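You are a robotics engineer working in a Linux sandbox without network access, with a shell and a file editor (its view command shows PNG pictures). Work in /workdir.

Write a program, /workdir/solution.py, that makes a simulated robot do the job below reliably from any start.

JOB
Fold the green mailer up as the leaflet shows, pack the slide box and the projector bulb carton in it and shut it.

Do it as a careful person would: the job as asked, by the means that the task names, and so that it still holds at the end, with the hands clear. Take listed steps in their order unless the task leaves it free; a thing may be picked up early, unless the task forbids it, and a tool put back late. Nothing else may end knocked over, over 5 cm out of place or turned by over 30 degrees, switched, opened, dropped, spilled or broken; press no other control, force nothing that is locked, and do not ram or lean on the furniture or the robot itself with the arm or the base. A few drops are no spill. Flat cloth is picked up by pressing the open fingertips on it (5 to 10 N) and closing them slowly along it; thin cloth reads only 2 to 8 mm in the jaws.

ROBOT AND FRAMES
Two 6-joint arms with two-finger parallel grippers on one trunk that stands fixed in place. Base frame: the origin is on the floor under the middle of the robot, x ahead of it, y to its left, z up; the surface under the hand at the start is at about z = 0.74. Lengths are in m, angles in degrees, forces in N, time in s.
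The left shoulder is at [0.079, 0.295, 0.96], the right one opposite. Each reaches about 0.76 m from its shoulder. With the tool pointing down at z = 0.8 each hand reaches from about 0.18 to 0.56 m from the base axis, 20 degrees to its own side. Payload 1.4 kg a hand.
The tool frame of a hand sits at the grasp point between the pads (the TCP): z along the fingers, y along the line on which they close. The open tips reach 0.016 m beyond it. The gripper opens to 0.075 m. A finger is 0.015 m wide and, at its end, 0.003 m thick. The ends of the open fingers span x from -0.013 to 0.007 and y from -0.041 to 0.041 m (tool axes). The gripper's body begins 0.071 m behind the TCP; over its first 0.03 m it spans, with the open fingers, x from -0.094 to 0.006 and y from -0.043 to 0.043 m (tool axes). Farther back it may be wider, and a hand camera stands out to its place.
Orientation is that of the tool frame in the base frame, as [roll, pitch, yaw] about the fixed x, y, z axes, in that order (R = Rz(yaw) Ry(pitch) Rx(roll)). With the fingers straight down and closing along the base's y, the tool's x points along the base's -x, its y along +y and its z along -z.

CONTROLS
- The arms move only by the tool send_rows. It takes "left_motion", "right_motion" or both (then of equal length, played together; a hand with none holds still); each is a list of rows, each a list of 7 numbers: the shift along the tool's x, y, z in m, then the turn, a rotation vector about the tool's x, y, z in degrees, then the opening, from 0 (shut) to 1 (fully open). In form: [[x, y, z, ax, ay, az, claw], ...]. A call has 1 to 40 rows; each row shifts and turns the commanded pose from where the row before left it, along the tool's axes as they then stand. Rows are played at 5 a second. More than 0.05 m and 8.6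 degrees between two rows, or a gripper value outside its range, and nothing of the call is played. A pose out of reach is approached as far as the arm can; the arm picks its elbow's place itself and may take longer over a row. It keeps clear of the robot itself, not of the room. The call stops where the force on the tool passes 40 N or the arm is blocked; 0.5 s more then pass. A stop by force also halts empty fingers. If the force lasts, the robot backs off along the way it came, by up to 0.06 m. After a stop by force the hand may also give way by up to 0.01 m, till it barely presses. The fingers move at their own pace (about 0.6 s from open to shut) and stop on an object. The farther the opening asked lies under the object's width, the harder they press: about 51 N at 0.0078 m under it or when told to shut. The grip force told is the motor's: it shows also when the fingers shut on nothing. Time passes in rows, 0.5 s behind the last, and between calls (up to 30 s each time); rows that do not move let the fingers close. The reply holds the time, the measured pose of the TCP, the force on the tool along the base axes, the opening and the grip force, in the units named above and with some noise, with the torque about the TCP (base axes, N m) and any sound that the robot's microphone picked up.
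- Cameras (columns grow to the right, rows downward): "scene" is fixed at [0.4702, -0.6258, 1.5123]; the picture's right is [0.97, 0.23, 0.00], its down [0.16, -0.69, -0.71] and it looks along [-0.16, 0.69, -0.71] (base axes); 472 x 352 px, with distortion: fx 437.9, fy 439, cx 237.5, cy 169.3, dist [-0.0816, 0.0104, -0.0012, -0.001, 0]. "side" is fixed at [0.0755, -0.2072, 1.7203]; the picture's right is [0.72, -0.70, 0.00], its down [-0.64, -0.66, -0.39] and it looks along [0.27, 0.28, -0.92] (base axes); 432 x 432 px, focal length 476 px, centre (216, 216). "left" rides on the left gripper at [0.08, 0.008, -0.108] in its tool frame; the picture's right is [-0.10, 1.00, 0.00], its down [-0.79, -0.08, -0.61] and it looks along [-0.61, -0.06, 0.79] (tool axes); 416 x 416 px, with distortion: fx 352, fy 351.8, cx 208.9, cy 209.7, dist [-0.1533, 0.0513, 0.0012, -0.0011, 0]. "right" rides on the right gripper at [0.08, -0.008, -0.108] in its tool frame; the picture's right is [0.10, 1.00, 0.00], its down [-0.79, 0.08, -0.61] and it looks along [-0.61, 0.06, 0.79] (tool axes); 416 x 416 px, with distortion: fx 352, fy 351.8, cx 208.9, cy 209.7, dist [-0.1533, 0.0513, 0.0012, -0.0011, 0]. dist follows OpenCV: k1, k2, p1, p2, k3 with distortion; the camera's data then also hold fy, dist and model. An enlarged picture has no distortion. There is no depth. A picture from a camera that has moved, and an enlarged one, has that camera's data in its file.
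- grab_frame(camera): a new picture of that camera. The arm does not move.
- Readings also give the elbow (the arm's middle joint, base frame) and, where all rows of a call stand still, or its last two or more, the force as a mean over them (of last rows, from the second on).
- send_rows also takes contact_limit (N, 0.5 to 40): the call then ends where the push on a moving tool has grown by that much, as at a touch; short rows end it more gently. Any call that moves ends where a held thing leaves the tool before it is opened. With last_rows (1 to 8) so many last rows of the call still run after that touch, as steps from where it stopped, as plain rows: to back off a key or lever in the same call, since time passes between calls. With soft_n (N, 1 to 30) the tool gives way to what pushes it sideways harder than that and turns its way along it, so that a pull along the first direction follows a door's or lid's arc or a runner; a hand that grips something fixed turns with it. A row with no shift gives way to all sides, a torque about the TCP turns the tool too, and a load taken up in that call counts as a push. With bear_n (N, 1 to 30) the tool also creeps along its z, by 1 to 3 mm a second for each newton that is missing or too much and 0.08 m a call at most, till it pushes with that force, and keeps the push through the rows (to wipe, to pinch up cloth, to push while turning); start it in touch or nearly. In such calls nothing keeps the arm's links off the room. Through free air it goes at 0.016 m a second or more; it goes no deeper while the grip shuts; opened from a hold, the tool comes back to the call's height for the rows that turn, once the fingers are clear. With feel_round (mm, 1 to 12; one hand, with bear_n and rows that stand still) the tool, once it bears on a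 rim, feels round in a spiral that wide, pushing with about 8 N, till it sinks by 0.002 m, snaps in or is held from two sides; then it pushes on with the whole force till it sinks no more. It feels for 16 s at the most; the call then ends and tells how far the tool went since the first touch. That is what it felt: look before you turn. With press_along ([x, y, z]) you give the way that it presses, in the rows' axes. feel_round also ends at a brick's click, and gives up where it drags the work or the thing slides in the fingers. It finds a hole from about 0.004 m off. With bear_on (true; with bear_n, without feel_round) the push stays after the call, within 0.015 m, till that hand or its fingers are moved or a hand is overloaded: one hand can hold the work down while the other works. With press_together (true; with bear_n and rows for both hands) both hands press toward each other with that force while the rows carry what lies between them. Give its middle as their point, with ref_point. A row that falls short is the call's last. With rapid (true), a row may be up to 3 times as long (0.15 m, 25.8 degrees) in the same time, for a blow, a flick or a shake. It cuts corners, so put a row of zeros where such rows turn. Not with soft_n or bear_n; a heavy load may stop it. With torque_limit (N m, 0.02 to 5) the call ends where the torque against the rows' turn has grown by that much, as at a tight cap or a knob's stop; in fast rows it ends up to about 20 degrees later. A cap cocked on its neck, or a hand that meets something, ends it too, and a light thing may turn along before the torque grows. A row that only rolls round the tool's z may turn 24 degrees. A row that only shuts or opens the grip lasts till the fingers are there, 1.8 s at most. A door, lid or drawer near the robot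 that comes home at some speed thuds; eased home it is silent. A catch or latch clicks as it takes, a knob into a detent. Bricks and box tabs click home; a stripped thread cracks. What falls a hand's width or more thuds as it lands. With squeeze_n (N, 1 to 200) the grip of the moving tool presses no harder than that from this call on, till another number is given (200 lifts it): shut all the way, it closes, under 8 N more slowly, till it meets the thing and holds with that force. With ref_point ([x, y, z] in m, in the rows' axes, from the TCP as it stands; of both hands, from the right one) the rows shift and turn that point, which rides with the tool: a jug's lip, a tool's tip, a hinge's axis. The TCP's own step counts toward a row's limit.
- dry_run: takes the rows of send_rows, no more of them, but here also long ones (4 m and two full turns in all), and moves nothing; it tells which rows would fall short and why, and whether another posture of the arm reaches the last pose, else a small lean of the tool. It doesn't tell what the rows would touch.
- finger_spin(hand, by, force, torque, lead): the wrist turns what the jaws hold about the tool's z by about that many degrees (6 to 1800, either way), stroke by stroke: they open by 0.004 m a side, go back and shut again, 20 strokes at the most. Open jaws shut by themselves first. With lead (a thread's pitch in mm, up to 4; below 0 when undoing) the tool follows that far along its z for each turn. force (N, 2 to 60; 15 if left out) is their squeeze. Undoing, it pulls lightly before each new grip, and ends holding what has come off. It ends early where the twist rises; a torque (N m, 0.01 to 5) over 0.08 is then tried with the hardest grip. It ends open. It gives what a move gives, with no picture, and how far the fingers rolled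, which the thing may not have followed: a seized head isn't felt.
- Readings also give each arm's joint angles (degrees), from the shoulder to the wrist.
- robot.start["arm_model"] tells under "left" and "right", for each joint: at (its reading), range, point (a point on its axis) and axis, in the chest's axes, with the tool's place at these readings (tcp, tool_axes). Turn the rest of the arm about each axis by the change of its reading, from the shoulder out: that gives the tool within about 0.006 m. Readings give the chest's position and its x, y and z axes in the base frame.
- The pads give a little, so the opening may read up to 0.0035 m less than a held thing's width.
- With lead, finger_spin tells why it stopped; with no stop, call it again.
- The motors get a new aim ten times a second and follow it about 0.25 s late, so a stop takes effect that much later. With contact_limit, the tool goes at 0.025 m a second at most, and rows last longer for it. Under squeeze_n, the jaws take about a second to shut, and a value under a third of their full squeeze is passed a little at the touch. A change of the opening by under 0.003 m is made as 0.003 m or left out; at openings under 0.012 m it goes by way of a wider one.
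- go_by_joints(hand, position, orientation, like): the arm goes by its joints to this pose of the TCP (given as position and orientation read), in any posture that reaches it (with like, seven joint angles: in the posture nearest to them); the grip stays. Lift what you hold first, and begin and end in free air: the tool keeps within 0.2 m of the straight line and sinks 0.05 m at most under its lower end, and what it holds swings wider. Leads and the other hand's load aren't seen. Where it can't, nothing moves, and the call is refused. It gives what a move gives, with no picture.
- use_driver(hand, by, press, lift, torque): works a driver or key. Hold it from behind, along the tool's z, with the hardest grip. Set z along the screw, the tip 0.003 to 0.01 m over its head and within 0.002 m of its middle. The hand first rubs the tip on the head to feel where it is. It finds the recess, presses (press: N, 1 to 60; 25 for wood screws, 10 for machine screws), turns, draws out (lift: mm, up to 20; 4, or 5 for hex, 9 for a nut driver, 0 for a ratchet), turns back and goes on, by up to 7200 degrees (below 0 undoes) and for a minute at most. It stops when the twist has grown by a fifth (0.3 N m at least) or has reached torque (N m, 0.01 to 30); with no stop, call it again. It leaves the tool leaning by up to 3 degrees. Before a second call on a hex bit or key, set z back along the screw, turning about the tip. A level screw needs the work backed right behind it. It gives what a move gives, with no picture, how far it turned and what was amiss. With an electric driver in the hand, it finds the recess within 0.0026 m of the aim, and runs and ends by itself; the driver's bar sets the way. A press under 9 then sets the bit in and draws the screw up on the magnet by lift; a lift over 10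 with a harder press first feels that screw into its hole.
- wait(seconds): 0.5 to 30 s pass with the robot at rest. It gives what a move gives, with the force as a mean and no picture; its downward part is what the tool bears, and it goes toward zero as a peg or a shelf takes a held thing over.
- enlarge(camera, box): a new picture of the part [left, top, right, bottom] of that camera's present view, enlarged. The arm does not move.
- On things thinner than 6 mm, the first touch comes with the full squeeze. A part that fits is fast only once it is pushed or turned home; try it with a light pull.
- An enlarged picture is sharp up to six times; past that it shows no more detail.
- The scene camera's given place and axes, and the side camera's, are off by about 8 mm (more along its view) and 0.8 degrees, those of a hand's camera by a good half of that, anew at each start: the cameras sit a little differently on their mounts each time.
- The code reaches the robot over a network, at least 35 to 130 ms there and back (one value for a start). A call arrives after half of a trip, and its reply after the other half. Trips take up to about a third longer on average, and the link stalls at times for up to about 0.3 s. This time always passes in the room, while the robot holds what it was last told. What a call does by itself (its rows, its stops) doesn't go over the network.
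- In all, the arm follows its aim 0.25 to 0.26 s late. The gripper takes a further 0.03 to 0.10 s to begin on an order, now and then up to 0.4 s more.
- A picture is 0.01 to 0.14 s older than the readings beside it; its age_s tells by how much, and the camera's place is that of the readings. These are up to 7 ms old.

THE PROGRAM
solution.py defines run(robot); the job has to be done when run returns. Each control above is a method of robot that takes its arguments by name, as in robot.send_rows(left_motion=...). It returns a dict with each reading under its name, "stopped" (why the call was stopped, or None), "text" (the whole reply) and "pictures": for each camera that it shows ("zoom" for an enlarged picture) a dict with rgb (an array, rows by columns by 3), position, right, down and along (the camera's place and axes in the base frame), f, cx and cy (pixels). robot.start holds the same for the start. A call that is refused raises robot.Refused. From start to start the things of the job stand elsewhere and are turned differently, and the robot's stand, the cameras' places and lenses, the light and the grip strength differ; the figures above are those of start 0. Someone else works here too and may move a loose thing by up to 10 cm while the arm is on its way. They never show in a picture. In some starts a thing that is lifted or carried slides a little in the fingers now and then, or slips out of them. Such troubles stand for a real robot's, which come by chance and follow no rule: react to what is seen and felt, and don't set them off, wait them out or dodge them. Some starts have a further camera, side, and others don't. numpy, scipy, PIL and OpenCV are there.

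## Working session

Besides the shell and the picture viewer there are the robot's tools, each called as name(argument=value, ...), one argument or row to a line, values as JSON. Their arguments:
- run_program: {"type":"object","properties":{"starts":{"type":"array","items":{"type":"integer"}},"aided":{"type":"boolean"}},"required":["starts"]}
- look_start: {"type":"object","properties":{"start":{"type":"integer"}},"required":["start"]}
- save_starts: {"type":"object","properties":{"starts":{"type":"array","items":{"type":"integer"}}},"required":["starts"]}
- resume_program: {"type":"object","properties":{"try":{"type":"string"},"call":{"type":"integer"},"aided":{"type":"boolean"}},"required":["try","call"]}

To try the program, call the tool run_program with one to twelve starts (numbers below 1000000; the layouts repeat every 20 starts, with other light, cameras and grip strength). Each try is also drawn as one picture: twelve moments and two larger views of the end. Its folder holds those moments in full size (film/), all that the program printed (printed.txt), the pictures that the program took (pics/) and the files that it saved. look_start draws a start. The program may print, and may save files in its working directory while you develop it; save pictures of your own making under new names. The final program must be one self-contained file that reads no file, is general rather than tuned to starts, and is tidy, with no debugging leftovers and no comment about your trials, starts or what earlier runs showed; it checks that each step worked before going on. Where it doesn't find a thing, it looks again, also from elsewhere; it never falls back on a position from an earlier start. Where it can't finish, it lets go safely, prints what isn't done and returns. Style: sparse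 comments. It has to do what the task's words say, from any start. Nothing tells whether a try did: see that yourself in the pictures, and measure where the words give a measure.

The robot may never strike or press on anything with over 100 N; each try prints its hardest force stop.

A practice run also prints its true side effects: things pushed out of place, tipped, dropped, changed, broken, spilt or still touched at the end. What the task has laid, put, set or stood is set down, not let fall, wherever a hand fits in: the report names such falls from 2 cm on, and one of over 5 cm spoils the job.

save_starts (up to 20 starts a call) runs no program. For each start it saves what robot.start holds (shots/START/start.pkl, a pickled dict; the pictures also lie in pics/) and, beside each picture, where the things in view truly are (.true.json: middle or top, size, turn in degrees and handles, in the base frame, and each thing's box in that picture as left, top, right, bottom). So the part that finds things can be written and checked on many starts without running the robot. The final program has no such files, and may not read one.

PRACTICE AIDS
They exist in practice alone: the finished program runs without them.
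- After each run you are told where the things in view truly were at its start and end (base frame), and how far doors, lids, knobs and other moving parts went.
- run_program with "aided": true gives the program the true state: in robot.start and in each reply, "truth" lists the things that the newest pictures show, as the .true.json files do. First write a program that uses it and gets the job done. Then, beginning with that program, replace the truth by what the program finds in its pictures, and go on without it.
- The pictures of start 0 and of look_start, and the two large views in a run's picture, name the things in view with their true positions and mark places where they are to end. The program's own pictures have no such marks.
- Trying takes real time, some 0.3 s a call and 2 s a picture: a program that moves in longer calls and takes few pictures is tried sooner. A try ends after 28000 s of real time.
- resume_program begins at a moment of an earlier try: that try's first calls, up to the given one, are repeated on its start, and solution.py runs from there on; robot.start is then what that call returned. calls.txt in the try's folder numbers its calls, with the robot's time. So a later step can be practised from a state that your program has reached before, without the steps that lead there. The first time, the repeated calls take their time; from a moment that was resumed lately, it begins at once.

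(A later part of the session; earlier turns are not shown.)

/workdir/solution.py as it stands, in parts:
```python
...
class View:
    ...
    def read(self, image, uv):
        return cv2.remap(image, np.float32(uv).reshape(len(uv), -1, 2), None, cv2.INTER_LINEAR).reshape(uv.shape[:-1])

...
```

```bash
cd /workdir && cp -r src v/src150 && python3 fin.py && grep -n "log\|pickle\|truth\|open(" solution.py; awk '/^def pad\(/{exit} p{print} /^def aimed/{p=1}' solution.py
```

```text
used once: ['run']
idle in left_wing {'attempt'}
idle in right_wing {'attempt'}
idle in step {'attempt'}
idle in step {'attempt'}
1741 lines; longest 180 ['log(']
525:        self.logs = cv2.split(np.log(cv2.GaussianBlur(self.rgb + 6, (0, 0), 0.7)))
542:        red, green, blue = (self.read(channel, inner) - self.read(channel, rim) for channel in self.logs)
547:        step = self.read(self.logs[1], rim) - self.read(self.logs[1], outer)
    """A left hand's orientation: the wrist is tilted from upright toward the left, and from there by bearing toward the robot.
    With no roll the fingers close in the plane of the tilt; a roll of 90 has the camera under the hand."""
    return rot(Z, bearing) @ rot(X, -tilt) @ rot(Z, -roll) @ np.diag([-1.0, 1, -1])


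TABLE = 0.74
SIZE = {"slide box": mm(100, 54, 19), "bulb carton": mm(85, 40, 19)}
LABEL = {"slide box": mm(87, 41), "bulb carton": mm(76, 31)}
LENGTH = 0.2746
PARK = {"left": pose([0.47, 0.3, TABLE]), "right": pose([0.455, -0.272, TABLE])}


def station(x):
    return pose([x, 0, TABLE + HALF])


def rectangle(T, low, high):
    return at(T, [(low[0], low[1], 0), (high[0], low[1], 0), (high[0], high[1], 0), (low[0], high[1], 0)])


def footprint(name, T, fingers=0.0):
    half = SIZE[name] / 2 + fingers * Y
    return rectangle(T, -half, half)


def sweep(A, B):
    """The ground that the flat mailer covers on its way from A to B."""
    return [at(blend(A, B, s), np.pad(p[3], ((0, 0), (0, 1)))) for s in np.linspace(0, 1, 12) for p in PANELS.values()]


ELBOW_ROOM = [rectangle(station(0), mm(150, -232), mm(575, 245)), rectangle(station(0), mm(270, -340), mm(392, 340))]
TABLE_HALVES = [np.mgrid[0.25:0.7:5j, -0.05:0.5:5j, TABLE:TABLE:1j].reshape(3, -1).T * (1, s, 1) for s in (1, -1)]


class Ground:
    """How far places on the table are from a set of outlines."""

    CELL, CORNER = 0.004, np.array([0, -0.7])

    def __init__(self, outlines):
        free = np.ones((350, 250), np.uint8)
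        for outline in outlines:
            cv2.fillPoly(free, [self.cells(outline)], 0)
        self.room = self.CELL * cv2.distanceTransform(free, cv2.DIST_L2, 5)

    def cells(self, points):
        return np.clip((points[:, :2] - self.CORNER) / self.CELL + 0.5, 0, (249, 349)).astype(np.int32)

    def around(self, outline):
        edge = np.linspace(outline, np.roll(outline, 1, 0), 12).reshape(-1, 3)
        return self.room[tuple(self.cells(edge).T[::-1])].min()


def grasps(steep=False):
    """Tool poses in an item's frame, the best first. The last ones take a far item by its near end."""
    leans = [(pitch, 0, 0) for pitch in ((0, 12) if steep else (12, 0, 25, -15, 35, -30))]
    leans += [] if steep else [(pitch, roll, 0) for pitch in (12, 30, -30) for roll in (10, -10)] + [(pitch, roll, 22) for pitch in (35, 44) for roll in (0, 10, -10)]
    return [pose(R=rot(Z, yaw)) @ placed((-end, 0, 9 + abs(pitch) / 10), rot(Y, -pitch) @ rot(X, roll) @ lean(0)) for pitch, roll, end in leans for yaw in (0, 180)]


def spots(side):
    """Places to put an item down on that side, the best first."""
    best = PARK[side]
    grid = [pose([x, y, TABLE], rot(Z, yaw)) for x in np.arange(0.325, 0.5, 0.015) for y in np.arange(-0.28, 0.3, 0.0125) for yaw in (0, 90)
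            if (x < 0.48 or yaw) and y * best[1, 3] > 0]
    return [best] + sorted(grid, key=lambda T: np.linalg.norm(T[:3, 3] - best[:3, 3]))


def chart():
    """A map of the flat blank that numbers its panels, and points along their edges: panel, place, outward normal, cut or creased."""
    cells, rim = np.full((1000, 1200), 255, np.uint8), []
    for k, (*_, outline) in enumerate(PANELS.values()):
        cv2.fillPoly(cells, [np.round(16 * (2000 * outline + (300, 500))).astype(np.int32)], k, shift=4)
        outward = np.sign(cv2.contourArea(outline.astype(np.float32), True))
        for a, b in zip(outline, np.roll(outline, -1, 0)):
            n = int(np.linalg.norm(b - a) / 0.005)
            rim += [(k, *(a + (i + 0.5) / n * (b - a)), 0, *np.cross([*unit(b - a), 0], outward * Z)) for i in range(n)]
    rim = np.array(rim)
    return cells, rim[:, 0].astype(int), rim[:, 1:4], rim[:, 4:]


def panel_at(p):
    cell = np.clip(2000 * p[..., :2] + (300.5, 500.5), 0, (1199, 999)).astype(int)
    return CHART[cell[..., 1], cell[..., 0]]


def lineage(name):
    return [name] + lineage(PANELS[name][0]) if name else []


CHART, RIM_PANEL, RIM, RIM_OUT = chart()
CUT = panel_at(RIM + 0.001 * RIM_OUT) == 255
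MOVES = np.array([[name in lineage(panel) for name in ["base"] * 6 + CREASES] for panel in PANELS])


def stacked(frame, angle):
    return np.array(list(panel_poses(frame, angle).values()))


def faces(angle, step):
    """Points all over the mailer, in its own frame."""
    p = np.mgrid[-0.12:0.28:step, -0.22:0.22:step, :1].reshape(3, -1).T
    return np.vstack([at(T, p[panel_at(p) == k]) for k, T in enumerate(stacked(np.eye(4), angle))])


def box(xs, ys, zs):
    return [(x, y, z) for x in xs for y in ys for z in zs]


def arm_parts(arm):
    """Sets of points whose hulls cover an arm."""
    g = 500 * arm.opening
    T, joints = arm.true(), at(arm.stand, arm.kin.chain(arm.true_q())[1])
    hand = [box((-6, 8), (s * g, s * (g + 3)), [16]) + box((-85, 8), (s * g, s * (g + 22)), [-55]) for s in (1, -1)]
    hand += [box((-98, 8), (-g - 45, g + 45), (-55, -90)), box((-80, -10), (-35, 35), (-90, -200))]
    hand += [box((-15, 75), (-12, 12), (-118, -130)), box((70, 106), (-26, 26), (-112, -140))]
    links = np.vstack([np.linspace(a, b, 12) for a, b in zip(joints[:4], joints[1:5])])
    return [at(T, mm(*part)) for part in hand] + [p + 0.036 * np.array(box(*[(-1, 1)] * 3)) for p in links]


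def camera_pose(cam):
    return pose(cam["position"], Rot.from_matrix(np.column_stack([cam["right"], cam["down"], cam["along"]])).as_matrix())


def nudge(x):
    return pose(x[:3], Rot.from_rotvec(x[3:6], degrees=True).as_matrix())


def twists(T):
    """The motions of a shift along each axis of T and of a degree's turn about it."""
    a = T[:3, :3].T
    return np.block([[a, 0 * a], [np.radians(np.cross(T[:3, 3], a)), np.radians(a)]])


class View:
    """A picture without distortion, taken from the pose T. What the arms hide counts as unknown."""

    def __init__(self, name, cam, T, hulls):
        self.name, self.T, self.told = name, T, camera_pose(cam)
        self.f, self.c = np.array([cam["f"], cam.get("fy", cam["f"])]), np.array([cam["cx"], cam["cy"]])
        K = np.array([[self.f[0], 0, self.c[0]], [0, self.f[1], self.c[1]], [0, 0, 1]])
        self.rgb = cv2.undistort(np.float32(cam["rgb"]), K, np.array(cam.get("dist", np.zeros(5)), float))
        free = np.ones(self.rgb.shape[:2], np.uint8)
        for hull in hulls:
            if at(inv(T), hull)[:, 2].min() > 0.012:
                cv2.fillConvexPoly(free, cv2.convexHull(self.project(hull).astype(np.int32)), 0)
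        self.free = np.float32(cv2.erode(free, np.ones((9, 9))))
        self.logs = cv2.split(np.log(cv2.GaussianBlur(self.rgb + 6, (0, 0), 0.7)))
        self.light = cv2.GaussianBlur(self.rgb[..., 1] + 6, (0, 0), 4)
        self.tint = cv2.GaussianBlur(self.rgb @ np.float32([-0.59, 1, -0.41]), (0, 0), 0.7) / self.light / 0.3
        self.pale = self.free * np.clip(2 - 2.5 * np.abs(self.tint), 0, 1)
        self.white = self.pale * np.clip((self.rgb[..., 1] - 170) / 40, 0, 1)
        self.green = np.float32(np.clip(3 * self.tint - 1.5, -self.free, 1))

    def paint(self, name):
        """How much each pixel has of an item's colour."""
        if name == "slide box":
            return self.free * np.clip(-self.tint - 0.4, 0, 1)
        return self.free * np.clip(2.5 * cv2.GaussianBlur(self.rgb @ np.float32([-0.85, 0, 1]), (0, 0), 0.7) / self.light - 0.1, 0, 1)

    def label(self, name, P, gain, glare):
        """For each three points, one in each third of P: is the first on a pale label, and the second on the item's rim?
        With glare it also counts if the second is whitened, and the third is off the item."""
        inner, rim, outer = np.split(self.project(P), 3, 1)
        red, green, blue = (self.read(channel, inner) - self.read(channel, rim) for channel in self.logs)
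        hue = (green - red) / 0.45 if name == "slide box" else (red - blue) / 0.2
        plain = np.clip(gain * np.minimum(green / 0.35, hue), 0, 1) * self.read(self.pale, inner) * self.read(self.free, rim)
        if not glare:
            return plain
        step = self.read(self.logs[1], rim) - self.read(self.logs[1], outer)
        return 0.8 * np.maximum(plain, np.clip(gain * step / 0.3, 0, 1) * self.read(self.white, rim) * self.read(self.free, outer))

    def project(self, P):
        local = at(inv(self.T), P)
        return np.where(local[..., 2:] > 0.01, local[..., :2] / np.maximum(local[..., 2:], 0.01) * self.f + self.c, -99)

    def rays(self, uv):
        return np.c_[(uv - self.c) / self.f, np.ones(len(uv))] @ self.T[:3, :3].T

    def read(self, image, uv):
        return cv2.remap(image, np.float32(uv).reshape(len(uv), -1, 2), None, cv2.INTER_LINEAR).reshape(uv.shape[:-1])

    def cast(self, poses, uv):
        """The number of the panel that each pixel would show, or -1."""
        eye = np.einsum("kij,ki->kj", poses[:, :3, :3], self.T[:3, 3] - poses[:, :3, 3])[:, None]
        rays = self.rays(uv) @ poses[:, :3, :3] + 1e-12
        depth = (np.sign(eye[..., 2]) * HALF - eye[..., 2]) / rays[..., 2]
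        hit = (panel_at(eye + depth[..., None] * rays) == np.arange(len(poses))[:, None]) & (depth > 0)
        return np.where(hit.any(0), np.where(hit, depth, 9).argmin(0), -1)

    def edges(self, poses, reach):
        """Looks for the ends of the green faces, up to reach from where they should be.
        For each point: how clear its edge is, how far out it lies, how it answers a twist, and its panel."""
        R, eye = poses[RIM_PANEL, :3, :3], self.T[:3, 3]
        P, out = np.einsum("nij,nj->ni", R, RIM) + poses[RIM_PANEL, :3, 3], np.einsum("nij,nj->ni", R, RIM_OUT)
        P += HALF * R[..., 2] * np.sign(((eye - P) * R[..., 2]).sum(1))[:, None]
        across = np.cross(P - eye, np.cross(R[..., 2], out))
        across *= (np.sign((across * out).sum(1)) / np.linalg.norm(across, axis=1))[:, None]
        uv, normal = self.project(P), across @ self.T[:3, :2]
        normal /= np.linalg.norm(normal, axis=1)[:, None] + 1e-9
        scale = ((self.project(P + 0.001 * across) - uv) * normal).sum(1) / 0.001
        k = np.flatnonzero((self.read(self.free, uv + 2 * normal) > 0.9) & (scale > 0))
        rind = CUT[k] * 2 * HALF * scale[k] * np.sign(((eye - P[k]) * out[k]).sum(1)) * np.abs((R[k, :, 2] * across[k]).sum(1))
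        k = k[(self.cast(poses, uv[k] - 2 * normal[k]) == RIM_PANEL[k]) & ((self.cast(poses, uv[k] + 3 * normal[k]) < 0) | (rind > 1.5))]
        if not len(k):
            return np.zeros(0), np.zeros(0), np.zeros((0, 6)), k
        span = np.linspace(-1, 1, 31)
        steps = np.maximum(3, reach * scale[k])[:, None] * span
        half = np.maximum(1.2, steps[:, 16:17])
        inner, outer = (uv[k, None] + (steps + s * half)[..., None] * normal[k, None] for s in (-1, 1))
        behind, beyond = self.read(self.tint, inner), self.read(self.tint, outer)
        drop = behind - beyond
        liked = drop * (behind > 0.4) * (beyond < 0.55) * self.read(self.free, outer) * (1 - 0.4 * span ** 2)
        n, best = np.arange(len(k)), liked[:, 1:-1].argmax(1) + 1
        a, b, c = (drop[n, best + i] for i in (-1, 0, 1))
        miss = (steps[n, best] + steps[:, 16] * np.clip(0.5 * (a - c) / np.minimum(a - 2 * b + c, -1e-6), -1, 1)) / scale[k]
        return np.clip(4 * liked[n, best] - 0.8, 0, 1), miss, np.c_[across[k], np.cross(P[k], across[k])], RIM_PANEL[k]

    def agreement(self, poses):
        """How well the mailer, laid out so, explains the picture: by its area and by its edges."""
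        step = np.clip(0.005 * self.f[0] / np.linalg.norm(poses[0, :3, 3] - self.T[:3, 3]), 5, 9)
        uv = np.mgrid[2:self.rgb.shape[1]:step, 2:self.rgb.shape[0]:step].reshape(2, -1).T
        green = self.read(self.green, uv)
        clear, miss, _, _ = self.edges(poses, 0.004)
        return green[green != 0] @ (self.cast(poses, uv[green != 0]) >= 0) + 2 * (clear * np.exp(-(miss / 0.003) ** 2) - 0.3).sum()


def level(T, shift, yaw):
    return pose(T[:3, 3] + shift, rot(Z, yaw) @ T[:3, :3])


def scan(evidence, points, T, reach, turn, count=10):
    """The pose near T, on the table, where the points that ride on it gather most evidence."""
    shifts = np.mgrid[-1:1:(2 * count + 1) * 1j, -1:1:(2 * count + 1) * 1j, :1].reshape(3, -1).T * reach
    yaws = np.linspace(-turn, turn, 2 * count + 1)
    scores = np.array([evidence(at(level(T, 0, yaw), points) + shifts[:, None]) for yaw in yaws])
    yaw, shift = np.unravel_index((scores - 1e-3 * np.abs(yaws)[:, None] - np.linalg.norm(shifts, axis=1)).argmax(), scores.shape)
    return level(T, shifts[shift], yaws[yaw])


def greenness(views):
    return lambda P: sum(v.read(v.green, v.project(P)).sum(1) for v in views)


def fit(views, frame, angle, spread, play, reaches=(0.012, 0.008, 0.005, 0.003, 0.002)):
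    """Fits the mailer's frame and creases, each within its spread, to the edges seen. Each view may move by the play.
    Returns them with the information matrix of all these unknowns, and the share of edges found."""
    sigma = np.r_[spread, np.tile(np.repeat(play, 3), len(views))]
    x, n, cameras = np.zeros(len(sigma)), len(spread), [v.T for v in views]
    now, bent = frame, angle
    for reach in reaches:
        poses = stacked(now, bent)
        hinges = [(at(T, PANELS[c][1]), np.radians(T[:3, :3] @ PANELS[c][2])) for c, T in zip(CREASES, poses[1:])]
        motions = np.vstack([twists(now)] + [np.r_[np.cross(p, a), a] for p, a in hinges])
        seen = [v.edges(poses, reach) for v in views]
        J = np.hstack([np.vstack([W @ motions.T * MOVES[panel] for _, _, W, panel in seen]), block_diag(*[-s[2] @ twists(v.T).T for s, v in zip(seen, views)])])
        clear, miss = (np.concatenate([s[i] for s in seen]) for i in (0, 1))
        step = np.zeros(len(x))
        for width in (0.8 * reach, 0.5 * reach, 0.3 * reach, 0.3 * reach):
            weight = clear / (1 + ((miss - J @ step) / width) ** 2) ** 2 / (0.001 + 0.1 * reach) ** 2
            information = J.T * weight @ J + np.diag(sigma ** -2.0)
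            step = np.linalg.solve(information, J.T * weight @ miss - x / sigma ** 2)
        x += step
        now, bent = frame @ nudge(x), {c: angle[c] + d for c, d in zip(CREASES, x[6:])}
        for v, T, d in zip(views, cameras, x[n:].reshape(-1, 6)):
            v.T = T @ nudge(d)
    return now, bent, information, ((clear > 0.5) & (np.abs(miss) < 0.0015)).sum() / (len(clear) + 10)


def ring(name, grow):
    """Points round an item's label."""
    corners = rectangle(pose(Z * SIZE[name][2]), -LABEL[name] / 2 - grow, LABEL[name] / 2 + grow)
    return np.vstack([np.linspace(a, b, n + 2)[1:-1] for a, b, n in zip(corners, np.roll(corners, -1, 0), (8, 4, 8, 4))])


def match_label(views, name, near, glare=False):
    """How clearly the item's label shows in the best view, from 0 to 1, and the pose where it shows best."""
    if not views:
        return 0, near
    points = np.vstack([ring(name, grow) for grow in (-0.0025, 0.0025, 0.009)])

    def evidence(P):
        return sum(v.label(name, P, 0.5, glare).sum(1) for v in views)

    T = scan(evidence, points, scan(evidence, points, near, 0.045, 90, 15), 0.005, 8, 7)
    P = at(T, points)[None]
    score = max(v.label(name, P, 1, glare).sum() / max(v.read(v.free, v.project(P[:, :48])).sum() / 2, 18) for v in views)
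    if score < 0.6 and name == "slide box" and not glare:
        return max((score, T), match_label(views, name, near, True), key=lambda match: match[0])
    return score, T


def candidates(views, name):
    """Poses on the table where the item's colour shows, the likeliest first."""
    top = np.mgrid[0.15:0.8:0.005, -0.6:0.6:0.005, :1].transpose(1, 2, 3, 0)[:, :, 0] + Z * (TABLE + SIZE[name][2])
    amount, seen = np.zeros((2, *top.shape[:2]), np.float32)
    for v in views:
        amount += v.read(v.paint(name), v.project(top))
        seen += v.read(v.free, v.project(top))
    amount = cv2.GaussianBlur(amount / (seen + 1), (0, 0), 6)
    peaks = sorted(np.argwhere((amount == cv2.dilate(amount, np.ones((9, 9)))) & (amount > 0.015)), key=lambda k: -amount[tuple(k)])
    matches = [match_label(views, name, pose([*top[tuple(k)][:2], TABLE])) for k in peaks[:8]]
    return [T for score, T in sorted(matches, key=lambda m: -m[0]) if score > 0.06]


def track(views, frame, angle, doubt, loose):
    """Follows the mailer from its last frame and angles. The creases in doubt are searched over their ranges, the loose ones may
    have given a little. Returns the frame, the angles and the share of edges found."""
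    cameras, angle = [v.T for v in views], dict(angle)
    spread = np.r_[0.01, 0.01, 0.001, 1, 1, 4, [12 if c in doubt else 4 if c in loose else 1e-6 for c in CREASES]]
    for reaches in ((0.016, 0.012, 0.008, 0.005), (0.008, 0.005, 0.003, 0.002)):
        for c, (low, high) in doubt.items():
            options = np.arange(low, high + 1, 4.0)
            angle[c] = max(options, key=lambda a: sum(v.agreement(stacked(frame, {**angle, c: a})) for v in views) - 0.05 * abs(a - angle[c]))
        for v, T in zip(views, cameras):
            v.T = T
        frame, angle, _, share = fit(views, frame, angle, spread, (0.001, 0.12), reaches)
    return frame, {**angle, **{c: np.clip(angle[c], *span) for c, span in doubt.items()}}, share


RIGID = np.full(6 + len(CREASES), 1e-6)


class Eyes:
    """The cameras, and where they truly are."""

    def __init__(self, robot, arms):
        self.robot, self.arms, self.lens = robot, arms, robot.start["pictures"]
        self.fixed = [name for name in self.lens if name not in SIDES]
        self.slip = {name: np.eye(4) for name in self.lens}
        self.mount = {s: inv(arms[s].read) @ camera_pose(self.lens[s]) for s in SIDES}

    def place(self, name, told, q):
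        if name in SIDES:
            a = self.arms[name]
            told = a.stand @ a.kin.chain(q + a.offset)[0] @ self.mount[name]
        return told @ self.slip[name]

    def view(self, name, cam):
        told = camera_pose(cam)
        q = self.arms[name].bent(self.arms[name].kin.solve(told @ inv(self.mount[name]))[0]) if name in SIDES else None
        view = View(name, cam, self.place(name, told, q), [part for s in SIDES for part in arm_parts(self.arms[s])])
        view.q = q
        return view

    def grab(self, name):
        return self.view(name, self.arms.listen(self.robot.grab_frame(camera=name))["pictures"][name])

    def sees(self, name, points):
        """The share of these points that a picture would show."""
        T = self.arms[name].read @ self.mount[name] if name in SIDES else camera_pose(self.lens[name])
        view = self.view(name, dict(self.lens[name], position=T[:3, 3], right=T[:3, 0], down=T[:3, 1], along=T[:3, 2]))
        return view.read(view.free, view.project(points[None])).mean()

    def look(self, points, least=0.2, margin=12):
        """Pictures of these points from all cameras that show enough of them."""
        return [self.grab(name) if name in SIDES else self.zoom(name, points, margin) for name in self.lens if self.sees(name, points) > least]

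    def zoom(self, name, points, margin=12):
        """A picture from a fixed camera, enlarged round these points."""
        whole = self.view(name, self.lens[name])
        uv, size = whole.project(points), whole.free.shape[::-1]
        low, high = np.clip(uv.min(0) - margin, 0, size), np.clip(uv.max(0) + margin, 0, size)
        if (high - low).min() < 24:
            return self.grab(name)
        reply = self.robot.enlarge(camera=name, box=[int(x) for x in (*low, *high)])
        return self.view(name, self.arms.listen(reply)["pictures"]["zoom"])

    def align(self, view, frame, reach):
        """Moves a view till it shows the flat blank at that frame. Tells whether it is found."""
        flat = dict.fromkeys(CREASES, 0.0)
        view.T = frame @ inv(scan(greenness([view]), faces(flat, 0.016), frame, reach, 200 * reach, 8)) @ view.T
        fit([view], frame, flat, RIGID, (0.02, 3), (0.03, 0.02, 0.012))
        *_, information, share = fit([view], frame, flat, RIGID, (0.02, 3))
        view.blur, view.frame = np.linalg.inv(information[-6:, -6:]), frame
        return share > 0.55

    def calibrate(self, views, frame):
        """Finds the joints' offsets, the cameras' slips and the blank's frame that agree best with these aligned views.
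        Returns the frame and each view's misfit, in standard deviations."""
        camera = np.array([0.006, 0.006, 0.012, 0.6, 0.6, 0.6])
        sigma = np.r_[0.1, 0.1, 20, np.tile([2.5] * 6 + [0.003, 0.003, 0.003, 0.5, 1, 0.1], 2), np.ravel([camera * (0.6 if n in SIDES else 1) for n in self.lens])]

        def adopt(x):
            for a, (offset, stand) in zip(map(self.arms.__getitem__, SIDES), x[3:27].reshape(2, 2, 6)):
                a.offset, a.stand = offset, pose(a.kin.point[0]) @ nudge(stand) @ pose(-a.kin.point[0])
            self.slip = dict(zip(self.lens, map(nudge, x[27:].reshape(-1, 6))))
            return level(frame, [x[0], x[1], 0], x[2])

        def weight(v):
            blur = v.blur + np.diag(np.repeat((2e-4, 0.03), 3) ** 2)
            if v.name in SIDES:
                J = np.array([misfit(*(self.place(v.name, None, v.q + d) for d in (0, step))) for step in np.diag(np.repeat((0.08, 0.12), 3))])
                blur += J.T @ J
            return np.linalg.inv(np.linalg.cholesky(blur))

        def residuals(x):
            F = adopt(x * sigma)
            return np.r_[np.ravel([w @ misfit(F @ inv(v.frame) @ v.T, self.place(v.name, v.told, v.q)) for v, w in zip(views, weights)]), x]

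        weights = [weight(v) for v in views]
        x = least_squares(residuals, np.zeros(len(sigma)), method="lm", ftol=1e-3).x
        best = least_squares(residuals, x, loss="soft_l1", f_scale=2, ftol=1e-3)
        return adopt(best.x * sigma), np.sqrt((best.fun[:6 * len(views)].reshape(-1, 6) ** 2).mean(1))
```

```bash
cd /workdir && cp solution.py v/final_c.py && python3 -c "import ast;ast.parse(open('solution.py').read())" && grep -n "#" solution.py; md5sum solution.py
```

```text
183:        self.taken = None  # where the item in the hand came from
820:# The hand's tilt, bearing and roll while a flap of the lid is at 0, 30, 90, 120, 150 and 170 degrees.
72fb84d30cfacf0a9767e4562fd02812  solution.py
```

run_program(
  starts=[232,233,234,235,236,237,238,239,240,241,242,243],
)

```text
start 232: the program ran to its end; ended at 786 s after 551 calls; force stops 0; side effects: none; picture: runs/151_start232/film.png
truly, at the start (base frame, m): green mailer middle [0.323, 0.011, 0.741], turned -102.0 degrees; slide box middle [0.522, 0.168, 0.749], turned -6.0 degrees; green mailer inside top [0.327, 0.01, 0.743], turned -102.0 degrees; projector bulb carton middle [0.497, -0.241, 0.749], turned 120.0 degrees; pump strainer middle [0.375, 0.7, 0.904], turned -90.0 degrees; pump housing middle [0.384, 0.692, 0.869], turned -90.0 degrees; worn impeller middle [0.27, 0.51, 0.753], turned -90.0 degrees; pump gasket middle [0.375, 0.7, 0.841], turned -90.0 degrees; scrap tray middle [0.45, 0.465, 0.754], turned -90.0 degrees; green mailer right inner wall middle [0.284, -0.171, 0.741], turned to -0.0 degrees (shut 90.0, open 0.0); green mailer right wall top middle [0.291, -0.137, 0.741], turned to -0.0 degrees (shut 90.0, open 0.0); pump motor middle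 [0.375, 0.7, 0.828], turned -90.0 degrees; green mailer right back ear middle [0.382, -0.106, 0.741], turned to 0.0 degrees (shut 90.0, open 0.0); green mailer right outer wall middle [0.298, -0.102, 0.741], turned to -0.0 degrees (shut 90.0, open 0.0); green mailer right lid wing middle [0.465, -0.117, 0.741], turned to 0.0 degrees (shut 90.0, open 0.0); green mailer right front ear middle [0.221, -0.072, 0.741], turned to -0.0 degrees (shut 90.0, open 0.0)
truly, at the end (base frame, m): green mailer middle [0.371, 0.01, 0.741], turned -90.0 degrees; slide box middle [0.374, 0.009, 0.752], turned -90.0 degrees; green mailer inside top [0.375, 0.01, 0.743], turned -90.0 degrees; projector bulb carton middle [0.375, 0.009, 0.771], turned -90.0 degrees; knurled panel nut middle [0.26, -0.501, 0.755], turned -90.0 degrees; cartridge fuse middle [0.321, -0.53, 0.761], turned -90.0 degrees; cartridge fuse middle [0.369, -0.53, 0.761], turned -90.0 degrees; knurled panel nut middle [0.26, -0.559, 0.755], turned -90.0 degrees; fuse parts board middle [0.35, -0.53, 0.752], turned -90.0 degrees; main plug middle [0.44, -0.53, 0.772], turned -90.0 degrees; scrap tray middle [0.45, 0.465, 0.754], turned -90.0 degrees; green mailer left wall top middle [0.372, 0.09, 0.806], turned to 92.7 degrees (shut 90.0, open 0.0); green mailer left front ear middle [0.343, 0.09, 0.773], turned to 89.5 degrees (shut 90.0, open 0.0); green mailer left outer wall middle [0.372, 0.093, 0.774], turned to 89.6 degrees (shut 90.0, open 0.0); green mailer left inner wall middle [0.372, 0.086, 0.775], turned to 86.7 degrees (shut 90.0, open 0.0); green mailer left lid wing middle [0.373, 0.079, 0.781], turned to 97.4 degrees (shut 90.0, open 0.0)
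truly, parts that move: green mailer right inner wall turns from 90 (shut) to 0 (open) degrees: -0 at the start, -0 to 110.2 on the way, 98 at the end; green mailer right wall top turns from 90 (shut) to 0 (open) degrees: -0 at the start, -1 to 98.4 on the way, 81.3 at the end; green mailer right back ear turns from 90 (shut) to 0 (open) degrees: 0 at the start, -14.1 to 172 on the way, 89.5 at the end; green mailer right outer wall turns from 90 (shut) to 0 (open) degrees: -0 at the start, -1.8 to 90.5 on the way, 89.6 at the end; green mailer right lid wing turns from 90 (shut) to 0 (open) degrees: 0 at the start, -0.5 to 165.7 on the way, 93 at the end; green mailer right front ear turns from 90 (shut) to 0 (open) degrees: -0 at the start, -19.4 to 172 on the way, 89.5 at the end; green mailer left inner wall turns from 90 (shut) to 0 (open) degrees: -0 at the start, -0 to 110 on the way, 86.7 at the end; green mailer left wall top turns from 90 (shut) to 0 (open) degrees: -0 at the start, -0 to 94 on the way, 92.7 at the end
Done: find the blank.
Done: make room.
Done: lift the back wall.
Done: fold the back wall.
Done: fold the front wall.
Done: turn the ears in.
Done: roll the left wall.
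Done: roll the right wall.
Done: pack the slide box and the bulb carton.
Done: fold the tuck and the wings.
Done: shut the lid.

start 233: the program ran to its end; ended at 761 s after 524 calls; force stops 0; side effects: none; picture: runs/151_start233/film.png
truly, at the start (base frame, m): green mailer middle [0.3, 0.042, 0.741], turned -92.0 degrees; slide box middle [0.473, 0.268, 0.749], turned 179.0 degrees; green mailer inside top [0.304, 0.041, 0.743], turned -92.0 degrees; projector bulb carton middle [0.524, -0.243, 0.749], turned 118.0 degrees; knurled panel nut middle [0.26, -0.459, 0.755], turned -90.0 degrees; cartridge fuse middle [0.321, -0.43, 0.761], turned -90.0 degrees; knurled panel nut middle [0.26, -0.401, 0.755], turned -90.0 degrees; cartridge fuse middle [0.369, -0.43, 0.761], turned -90.0 degrees; fuse parts board middle [0.35, -0.43, 0.752], turned -90.0 degrees; main plug middle [0.44, -0.43, 0.772], turned -90.0 degrees; worn impeller middle [0.27, 0.61, 0.753], turned -90.0 degrees; panel cover middle [0.258, -0.68, 0.751], turned -90.0 degrees; scrap tray middle [0.45, 0.565, 0.754], turned -90.0 degrees; pump strainer middle [0.375, 0.8, 0.904], turned -90.0 degrees; pump housing middle [0.384, 0.792, 0.869], turned -90.0 degrees; green mailer left inner wall middle [0.307, 0.228, 0.741], turned to -0.0 degrees (shut 90.0, open 0.0)
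truly, at the end (base frame, m): green mailer middle [0.342, 0.016, 0.741], turned -88.0 degrees; slide box middle [0.346, 0.015, 0.752], turned 92.0 degrees; green mailer inside top [0.346, 0.016, 0.743], turned -88.0 degrees; projector bulb carton middle [0.345, 0.017, 0.771], turned -88.0 degrees; cartridge fuse middle [0.321, -0.43, 0.761], turned -90.0 degrees; knurled panel nut middle [0.26, -0.401, 0.755], turned -90.0 degrees; knurled panel nut middle [0.26, -0.459, 0.755], turned -90.0 degrees; cartridge fuse middle [0.369, -0.43, 0.761], turned -90.0 degrees; fuse parts board middle [0.35, -0.43, 0.752], turned -90.0 degrees; main plug middle [0.44, -0.43, 0.772], turned -90.0 degrees; worn impeller middle [0.27, 0.61, 0.753], turned -90.0 degrees; scrap tray middle [0.45, 0.565, 0.754], turned -90.0 degrees; panel cover middle [0.258, -0.68, 0.751], turned -90.0 degrees; green mailer left wall top middle [0.339, 0.096, 0.807], turned to 87.5 degrees (shut 90.0, open 0.0); fuse panel middle [0.425, -0.68, 0.763], turned -90.0 degrees; green mailer left outer wall middle [0.339, 0.099, 0.774], turned to 89.6 degrees (shut 90.0, open 0.0)
truly, parts that move: green mailer left inner wall turns from 90 (shut) to 0 (open) degrees: -0 at the start, -0 to 109.8 on the way, 91.9 at the end; green mailer left wall top turns from 90 (shut) to 0 (open) degrees: -0 at the start, -0 to 98.4 on the way, 87.5 at the end; green mailer left outer wall turns from 90 (shut) to 0 (open) degrees: -0 at the start, -1.1 to 90.5 on the way, 89.6 at the end; green mailer back wall turns from 90 (shut) to 0 (open) degrees: -0 at the start, -0 to 101.2 on the way, 91.2 at the end; green mailer right back ear turns from 90 (shut) to 0 (open) degrees: 0 at the start, -32.8 to 170.2 on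 the way, 89.5 at the end; green mailer left back ear turns from 90 (shut) to 0 (open) degrees: 0 at the start, -27.7 to 167.7 on the way, 89.5 at the end; green mailer lid turns from 90 (shut) to 0 (open) degrees: -0 at the start, -6.6 to 91.5 on the way, 91.5 at the end; green mailer right outer wall turns from 90 (shut) to 0 (open) degrees: -0 at the start, -9.8 to 90.5 on the way, 89.6 at the end
Done: find the blank.
Done: make room.
Done: lift the back wall.
Done: fold the back wall.
Done: fold the front wall.
Done: turn the ears in.
Done: roll the left wall.
Done: roll the right wall.
Done: pack the slide box and the bulb carton.
Done: fold the tuck and the wings.
Done: shut the lid.

start 234: the program ran to its end; ended at 756 s after 523 calls; force stops 0; side effects: none; picture: runs/151_start234/film.png
truly, at the start (base frame, m): green mailer middle [0.294, 0.06, 0.741], turned -89.0 degrees; slide box middle [0.56, 0.434, 0.749], turned 132.0 degrees; green mailer inside top [0.298, 0.06, 0.743], turned -89.0 degrees; projector bulb carton middle [0.462, -0.129, 0.749], turned -60.0 degrees; cartridge fuse middle [0.321, -0.38, 0.761], turned -90.0 degrees; knurled panel nut middle [0.26, -0.409, 0.755], turned -90.0 degrees; cartridge fuse middle [0.369, -0.38, 0.761], turned -90.0 degrees; knurled panel nut middle [0.26, -0.351, 0.755], turned -90.0 degrees; fuse parts board middle [0.35, -0.38, 0.752], turned -90.0 degrees; main plug middle [0.44, -0.38, 0.772], turned -90.0 degrees; worn impeller middle [0.27, 0.66, 0.753], turned -90.0 degrees; panel cover middle [0.258, -0.63, 0.751], turned -90.0 degrees; fuse panel middle [0.425, -0.63, 0.763], turned -90.0 degrees; scrap tray middle [0.45, 0.615, 0.754], turned -90.0 degrees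; green mailer right inner wall middle [0.298, -0.127, 0.741], turned to -0.0 degrees (shut 90.0, open 0.0); green mailer left inner wall middle [0.29, 0.247, 0.741], turned to -0.0 degrees (shut 90.0, open 0.0)
truly, at the end (base frame, m): green mailer middle [0.363, 0.017, 0.741], turned -88.0 degrees; slide box middle [0.369, 0.014, 0.752], turned 91.0 degrees; green mailer inside top [0.367, 0.017, 0.743], turned -88.0 degrees; projector bulb carton middle [0.363, 0.018, 0.771], turned 92.0 degrees; knurled panel nut middle [0.26, -0.409, 0.755], turned -90.0 degrees; cartridge fuse middle [0.321, -0.38, 0.761], turned -90.0 degrees; knurled panel nut middle [0.26, -0.351, 0.755], turned -90.0 degrees; cartridge fuse middle [0.369, -0.38, 0.761], turned -90.0 degrees; fuse parts board middle [0.35, -0.38, 0.752], turned -90.0 degrees; main plug middle [0.44, -0.38, 0.772], turned -90.0 degrees; panel cover middle [0.258, -0.63, 0.751], turned -90.0 degrees; worn impeller middle [0.27, 0.66, 0.753], turned -90.0 degrees; scrap tray middle [0.45, 0.615, 0.754], turned -90.0 degrees; fuse panel middle [0.425, -0.63, 0.763], turned -90.0 degrees; green mailer left wall top middle [0.36, 0.097, 0.807], turned to 87.1 degrees (shut 90.0, open 0.0); steel wing nut middle [0.344, 0.796, 0.917], turned -90.0 degrees
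truly, parts that move: green mailer right inner wall turns from 90 (shut) to 0 (open) degrees: -0 at the start, -0 to 107.4 on the way, 96 at the end; green mailer left inner wall turns from 90 (shut) to 0 (open) degrees: -0 at the start, -0 to 110.1 on the way, 92.2 at the end; green mailer left wall top turns from 90 (shut) to 0 (open) degrees: -0 at the start, -0.1 to 97.5 on the way, 87.1 at the end; green mailer left outer wall turns from 90 (shut) to 0 (open) degrees: -0 at the start, -1.1 to 90.5 on the way, 89.6 at the end; green mailer back wall turns from 90 (shut) to 0 (open) degrees: -0 at the start, -0 to 101.2 on the way, 91.2 at the end; green mailer left back ear turns from 90 (shut) to 0 (open) degrees: 0 at the start, -28 to 169 on the way, 89.5 at the end; green mailer lid turns from 90 (shut) to 0 (open) degrees: -0 at the start, -6.8 to 91.5 on the way, 91.5 at the end; green mailer right back ear turns from 90 (shut) to 0 (open) degrees: 0 at the start, -33.3 to 172 on the way, 89.5 at the end
Done: find the blank.
Done: make room.
Done: lift the back wall.
Done: fold the back wall.
Done: fold the front wall.
Done: turn the ears in.
Done: roll the left wall.
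Done: roll the right wall.
Done: pack the slide box and the bulb carton.
Done: fold the tuck and the wings.
Done: shut the lid.

start 235: the program ran to its end; ended at 766 s after 535 calls; force stops 0; side effects: none; picture: runs/151_start235/film.png
truly, at the start (base frame, m): green mailer middle [0.316, 0.019, 0.741], turned -95.0 degrees; slide box middle [0.566, 0.312, 0.749], turned 92.0 degrees; green mailer inside top [0.32, 0.019, 0.743], turned -95.0 degrees; projector bulb carton middle [0.577, -0.217, 0.749], turned 15.0 degrees; worn impeller middle [0.32, 0.61, 0.753], turned -90.0 degrees; knurled panel nut middle [0.31, -0.459, 0.755], turned -90.0 degrees; knurled panel nut middle [0.31, -0.401, 0.755], turned -90.0 degrees; cartridge fuse middle [0.371, -0.43, 0.761], turned -90.0 degrees; cartridge fuse middle [0.419, -0.43, 0.761], turned -90.0 degrees; scrap tray middle [0.5, 0.565, 0.754], turned -90.0 degrees; pump strainer middle [0.425, 0.8, 0.904], turned -90.0 degrees; pump housing middle [0.434, 0.792, 0.869], turned -90.0 degrees; fuse parts board middle [0.4, -0.43, 0.752], turned -90.0 degrees; steel wing nut middle [0.487, 0.8, 0.917], turned -90.0 degrees; main plug middle [0.49, -0.43, 0.772], turned -90.0 degrees; pump motor middle [0.425, 0.8, 0.828], turned -90.0 degrees
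truly, at the end (base frame, m): green mailer middle [0.348, 0.02, 0.741], turned -90.0 degrees; slide box middle [0.348, 0.02, 0.752], turned 91.0 degrees; green mailer inside top [0.352, 0.02, 0.743], turned -90.0 degrees; projector bulb carton middle [0.35, 0.018, 0.771], turned 91.0 degrees; knurled panel nut middle [0.31, -0.401, 0.755], turned -90.0 degrees; knurled panel nut middle [0.31, -0.459, 0.755], turned -90.0 degrees; cartridge fuse middle [0.371, -0.43, 0.761], turned -90.0 degrees; cartridge fuse middle [0.419, -0.43, 0.761], turned -90.0 degrees; fuse parts board middle [0.4, -0.43, 0.752], turned -90.0 degrees; worn impeller middle [0.32, 0.61, 0.753], turned -90.0 degrees; main plug middle [0.49, -0.43, 0.772], turned -90.0 degrees; scrap tray middle [0.5, 0.565, 0.754], turned -90.0 degrees; panel cover middle [0.308, -0.68, 0.751], turned -90.0 degrees; green mailer left wall top middle [0.348, 0.1, 0.807], turned to 80.5 degrees (shut 90.0, open 0.0); green mailer left front ear middle [0.318, 0.1, 0.773], turned to 89.5 degrees (shut 90.0, open 0.0); green mailer left outer wall middle [0.348, 0.104, 0.774], turned to 89.6 degrees (shut 90.0, open 0.0)
truly, parts that move: green mailer left inner wall turns from 90 (shut) to 0 (open) degrees: -0 at the start, -0.1 to 109.4 on the way, 98.8 at the end; green mailer left wall top turns from 90 (shut) to 0 (open) degrees: -0 at the start, -0 to 91.2 on the way, 80.5 at the end; green mailer right inner wall turns from 90 (shut) to 0 (open) degrees: -0 at the start, -0 to 109.5 on the way, 96.7 at the end; green mailer back wall turns from 90 (shut) to 0 (open) degrees: -0 at the start, -0 to 96.8 on the way, 91.2 at the end; green mailer right back ear turns from 90 (shut) to 0 (open) degrees: 0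 at the start, -14.1 to 171.7 on the way, 89.5 at the end; green mailer left back ear turns from 90 (shut) to 0 (open) degrees: 0 at the start, -14.8 to 168.8 on the way, 89.5 at the end; green mailer lid turns from 90 (shut) to 0 (open) degrees: -0 at the start, -7.2 to 91.5 on the way, 91.5 at the end; green mailer right outer wall turns from 90 (shut) to 0 (open) degrees: -0 at the start, -1.3 to 90.5 on the way, 89.6 at the end
Done: find the blank.
Done: make room.
Done: lift the back wall.
Done: fold the back wall.
Done: fold the front wall.
Done: turn the ears in.
Done: roll the left wall.
Done: roll the right wall.
Done: pack the slide box and the bulb carton.
Done: fold the tuck and the wings.
Done: shut the lid.

start 236: the program ran to its end; ended at 872 s after 576 calls; force stops 0; side effects: none; picture: runs/151_start236/film.png
truly, at the start (base frame, m): green mailer middle [0.414, -0.036, 0.741], turned -57.0 degrees; slide box middle [0.598, 0.247, 0.749], turned -161.0 degrees; green mailer inside top [0.417, -0.034, 0.743], turned -57.0 degrees; projector bulb carton middle [0.622, -0.124, 0.749], turned -128.0 degrees; steel wing nut middle [0.444, 0.646, 0.917], turned -90.0 degrees; worn impeller middle [0.37, 0.51, 0.753], turned -90.0 degrees; pump strainer middle [0.475, 0.7, 0.904], turned -90.0 degrees; pump housing middle [0.484, 0.692, 0.869], turned -90.0 degrees; green mailer front wall middle [0.344, -0.082, 0.741], turned to 0.0 degrees (shut 90.0, open 0.0); pump gasket middle [0.475, 0.7, 0.841], turned -90.0 degrees; steel wing nut middle [0.444, 0.754, 0.917], turned -90.0 degrees; green mailer right front ear middle [0.401, -0.167, 0.741], turned to -0.0 degrees (shut 90.0, open 0.0); green mailer left front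 ear middle [0.288, 0.004, 0.741], turned to -0.0 degrees (shut 90.0, open 0.0); steel wing nut middle [0.537, 0.7, 0.917], turned -90.0 degrees; pump motor middle [0.475, 0.7, 0.828], turned -90.0 degrees; green mailer right outer wall middle [0.478, -0.133, 0.741], turned to -0.0 degrees (shut 90.0, open 0.0)
truly, at the end (base frame, m): green mailer middle [0.331, 0.023, 0.741], turned -84.0 degrees; slide box middle [0.334, 0.02, 0.752], turned 94.0 degrees; green mailer inside top [0.335, 0.023, 0.743], turned -84.0 degrees; projector bulb carton middle [0.333, 0.023, 0.771], turned -86.0 degrees; knurled panel nut middle [0.36, -0.501, 0.755], turned -90.0 degrees; worn impeller middle [0.37, 0.51, 0.753], turned -90.0 degrees; knurled panel nut middle [0.36, -0.559, 0.755], turned -90.0 degrees; cartridge fuse middle [0.421, -0.53, 0.761], turned -90.0 degrees; steel wing nut middle [0.444, 0.646, 0.917], turned -90.0 degrees; cartridge fuse middle [0.469, -0.53, 0.761], turned -90.0 degrees; fuse parts board middle [0.45, -0.53, 0.752], turned -90.0 degrees; main plug middle [0.54, -0.53, 0.772], turned -90.0 degrees; pump strainer middle [0.475, 0.7, 0.904], turned -90.0 degrees; pump housing middle [0.484, 0.692, 0.869], turned -90.0 degrees; scrap tray middle [0.55, 0.465, 0.754], turned -90.0 degrees; green mailer left wall top middle [0.322, 0.102, 0.807], turned to 80.4 degrees (shut 90.0, open 0.0)
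truly, parts that move: green mailer front wall turns from 90 (shut) to 0 (open) degrees: 0 at the start, -1.1 to 140.5 on the way, 89.2 at the end; green mailer right front ear turns from 90 (shut) to 0 (open) degrees: -0 at the start, -8.2 to 172 on the way, 89.5 at the end; green mailer left front ear turns from 90 (shut) to 0 (open) degrees: -0 at the start, -8.2 to 172 on the way, 89.5 at the end; green mailer right outer wall turns from 90 (shut) to 0 (open) degrees: -0 at the start, -1.8 to 90.4 on the way, 89.6 at the end; green mailer back wall turns from 90 (shut) to 0 (open) degrees: -0 at the start, -0.1 to 102.9 on the way, 91.2 at the end; green mailer left outer wall turns from 90 (shut) to 0 (open) degrees: -0 at the start, -1.9 to 90.5 on the way, 89.6 at the end; green mailer left back ear turns from 90 (shut) to 0 (open) degrees: 0 at the start, -15.3 to 163.5 on the way, 89.5 at the end; green mailer left wall top turns from 90 (shut) to 0 (open) degrees: -0 at the start, -0.2 to 89.7 on the way, 80.4 at the end
Done: find the blank.
Done: make room.
Done: lift the back wall.
Done: fold the back wall.
Done: fold the front wall.
Done: turn the ears in.
Done: roll the left wall.
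Done: roll the right wall.
Done: pack the slide box and the bulb carton.
Done: fold the tuck and the wings.
Done: shut the lid.

start 237: the program ran to its end; ended at 953 s after 693 calls; force stops 0; side effects: none; picture: runs/151_start237/film.png
truly, at the start (base frame, m): green mailer middle [0.283, 0.124, 0.741], turned -66.0 degrees; slide box middle [0.388, 0.392, 0.749], turned -74.0 degrees; green mailer inside top [0.286, 0.125, 0.743], turned -66.0 degrees; projector bulb carton middle [0.385, -0.162, 0.749], turned 47.0 degrees; green mailer right front ear middle [0.25, -0.004, 0.741], turned to -0.0 degrees (shut 90.0, open 0.0); green mailer right outer wall middle [0.331, 0.018, 0.741], turned to -0.0 degrees (shut 90.0, open 0.0); green mailer right wall top middle [0.345, -0.015, 0.741], turned to -0.0 degrees (shut 90.0, open 0.0); green mailer left back ear middle [0.316, 0.251, 0.741], turned to 0.0 degrees (shut 90.0, open 0.0); green mailer right inner wall middle [0.36, -0.047, 0.741], turned to -0.0 degrees (shut 90.0, open 0.0); green mailer left lid wing middle [0.395, 0.279, 0.741], turned to 0.0 degrees (shut 90.0, open 0.0); green mailer left wall top middle [0.22, 0.262, 0.741], turned to -0.0 degrees (shut 90.0, open 0.0); green mailer left inner wall middle [0.206, 0.294, 0.741], turned to -0.0 degrees (shut 90.0, open 0.0); green mailer left outer wall middle [0.235, 0.229, 0.741], turned to -0.0 degrees (shut 90.0, open 0.0); green mailer front wall middle [0.207, 0.089, 0.741], turned to 0.0 degrees (shut 90.0, open 0.0); green mailer right back ear middle [0.4, 0.064, 0.741], turned to 0.0 degrees (shut 90.0, open 0.0); green mailer back wall middle [0.36, 0.158, 0.741], turned to -0.0 degrees (shut 90.0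, open 0.0)
truly, at the end (base frame, m): green mailer middle [0.35, -0.028, 0.741], turned -76.0 degrees; slide box middle [0.353, -0.028, 0.752], turned -76.0 degrees; green mailer inside top [0.354, -0.027, 0.743], turned -76.0 degrees; projector bulb carton middle [0.353, -0.028, 0.771], turned 105.0 degrees; cartridge fuse middle [0.271, -0.38, 0.761], turned -90.0 degrees; cartridge fuse middle [0.319, -0.38, 0.761], turned -90.0 degrees; main plug middle [0.39, -0.38, 0.772], turned -90.0 degrees; knurled panel nut middle [0.21, -0.409, 0.755], turned -90.0 degrees; fuse parts board middle [0.3, -0.38, 0.752], turned -90.0 degrees; knurled panel nut middle [0.21, -0.351, 0.755], turned -90.0 degrees; scrap tray middle [0.4, 0.615, 0.754], turned -90.0 degrees; panel cover middle [0.208, -0.63, 0.751], turned -90.0 degrees; fuse panel middle [0.375, -0.63, 0.763], turned -90.0 degrees; worn impeller middle [0.22, 0.66, 0.753], turned -90.0 degrees; green mailer right lid wing middle [0.392, -0.09, 0.855], turned to 93.8 degrees (shut 90.0, open 0.0); green mailer right wall top middle [0.37, -0.106, 0.807], turned to 82.1 degrees (shut 90.0, open 0.0)
truly, parts that move: green mailer right front ear turns from 90 (shut) to 0 (open) degrees: -0 at the start, -14.1 to 172 on the way, 89.5 at the end; green mailer right outer wall turns from 90 (shut) to 0 (open) degrees: -0 at the start, -8.5 to 90.5 on the way, 89.6 at the end; green mailer right wall top turns from 90 (shut) to 0 (open) degrees: -0 at the start, -0.9 to 98.3 on the way, 82.1 at the end; green mailer left back ear turns from 90 (shut) to 0 (open) degrees: 0 at the start, -27.7 to 170.8 on the way, 89.5 at the end; green mailer right inner wall turns from 90 (shut) to 0 (open) degrees: -0 at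 the start, -0 to 110.6 on the way, 97.2 at the end; green mailer left lid wing turns from 90 (shut) to 0 (open) degrees: 0 at the start, -1 to 172 on the way, 97.2 at the end; green mailer left wall top turns from 90 (shut) to 0 (open) degrees: -0 at the start, -0 to 97.3 on the way, 84.5 at the end; green mailer left inner wall turns from 90 (shut) to 0 (open) degrees: -0 at the start, -0 to 110.3 on the way, 94.8 at the end
Done: find the blank.
Done: make room.
Done: lift the back wall.
Done: fold the back wall.
Done: fold the front wall.
Done: turn the ears in.
Done: roll the left wall.
Done: roll the right wall.
Done: pack the slide box and the bulb carton.
Done: fold the tuck and the wings.
Drawing back, as the tuck has slipped from the fingers.
Drawing back, as the tuck has slipped from the fingers.
Drawing back, as the tuck has slipped from the fingers.
Drawing back, as the tuck has slipped from the fingers.
Stopped, as the lid does not stay shut. Not done: shut the lid.

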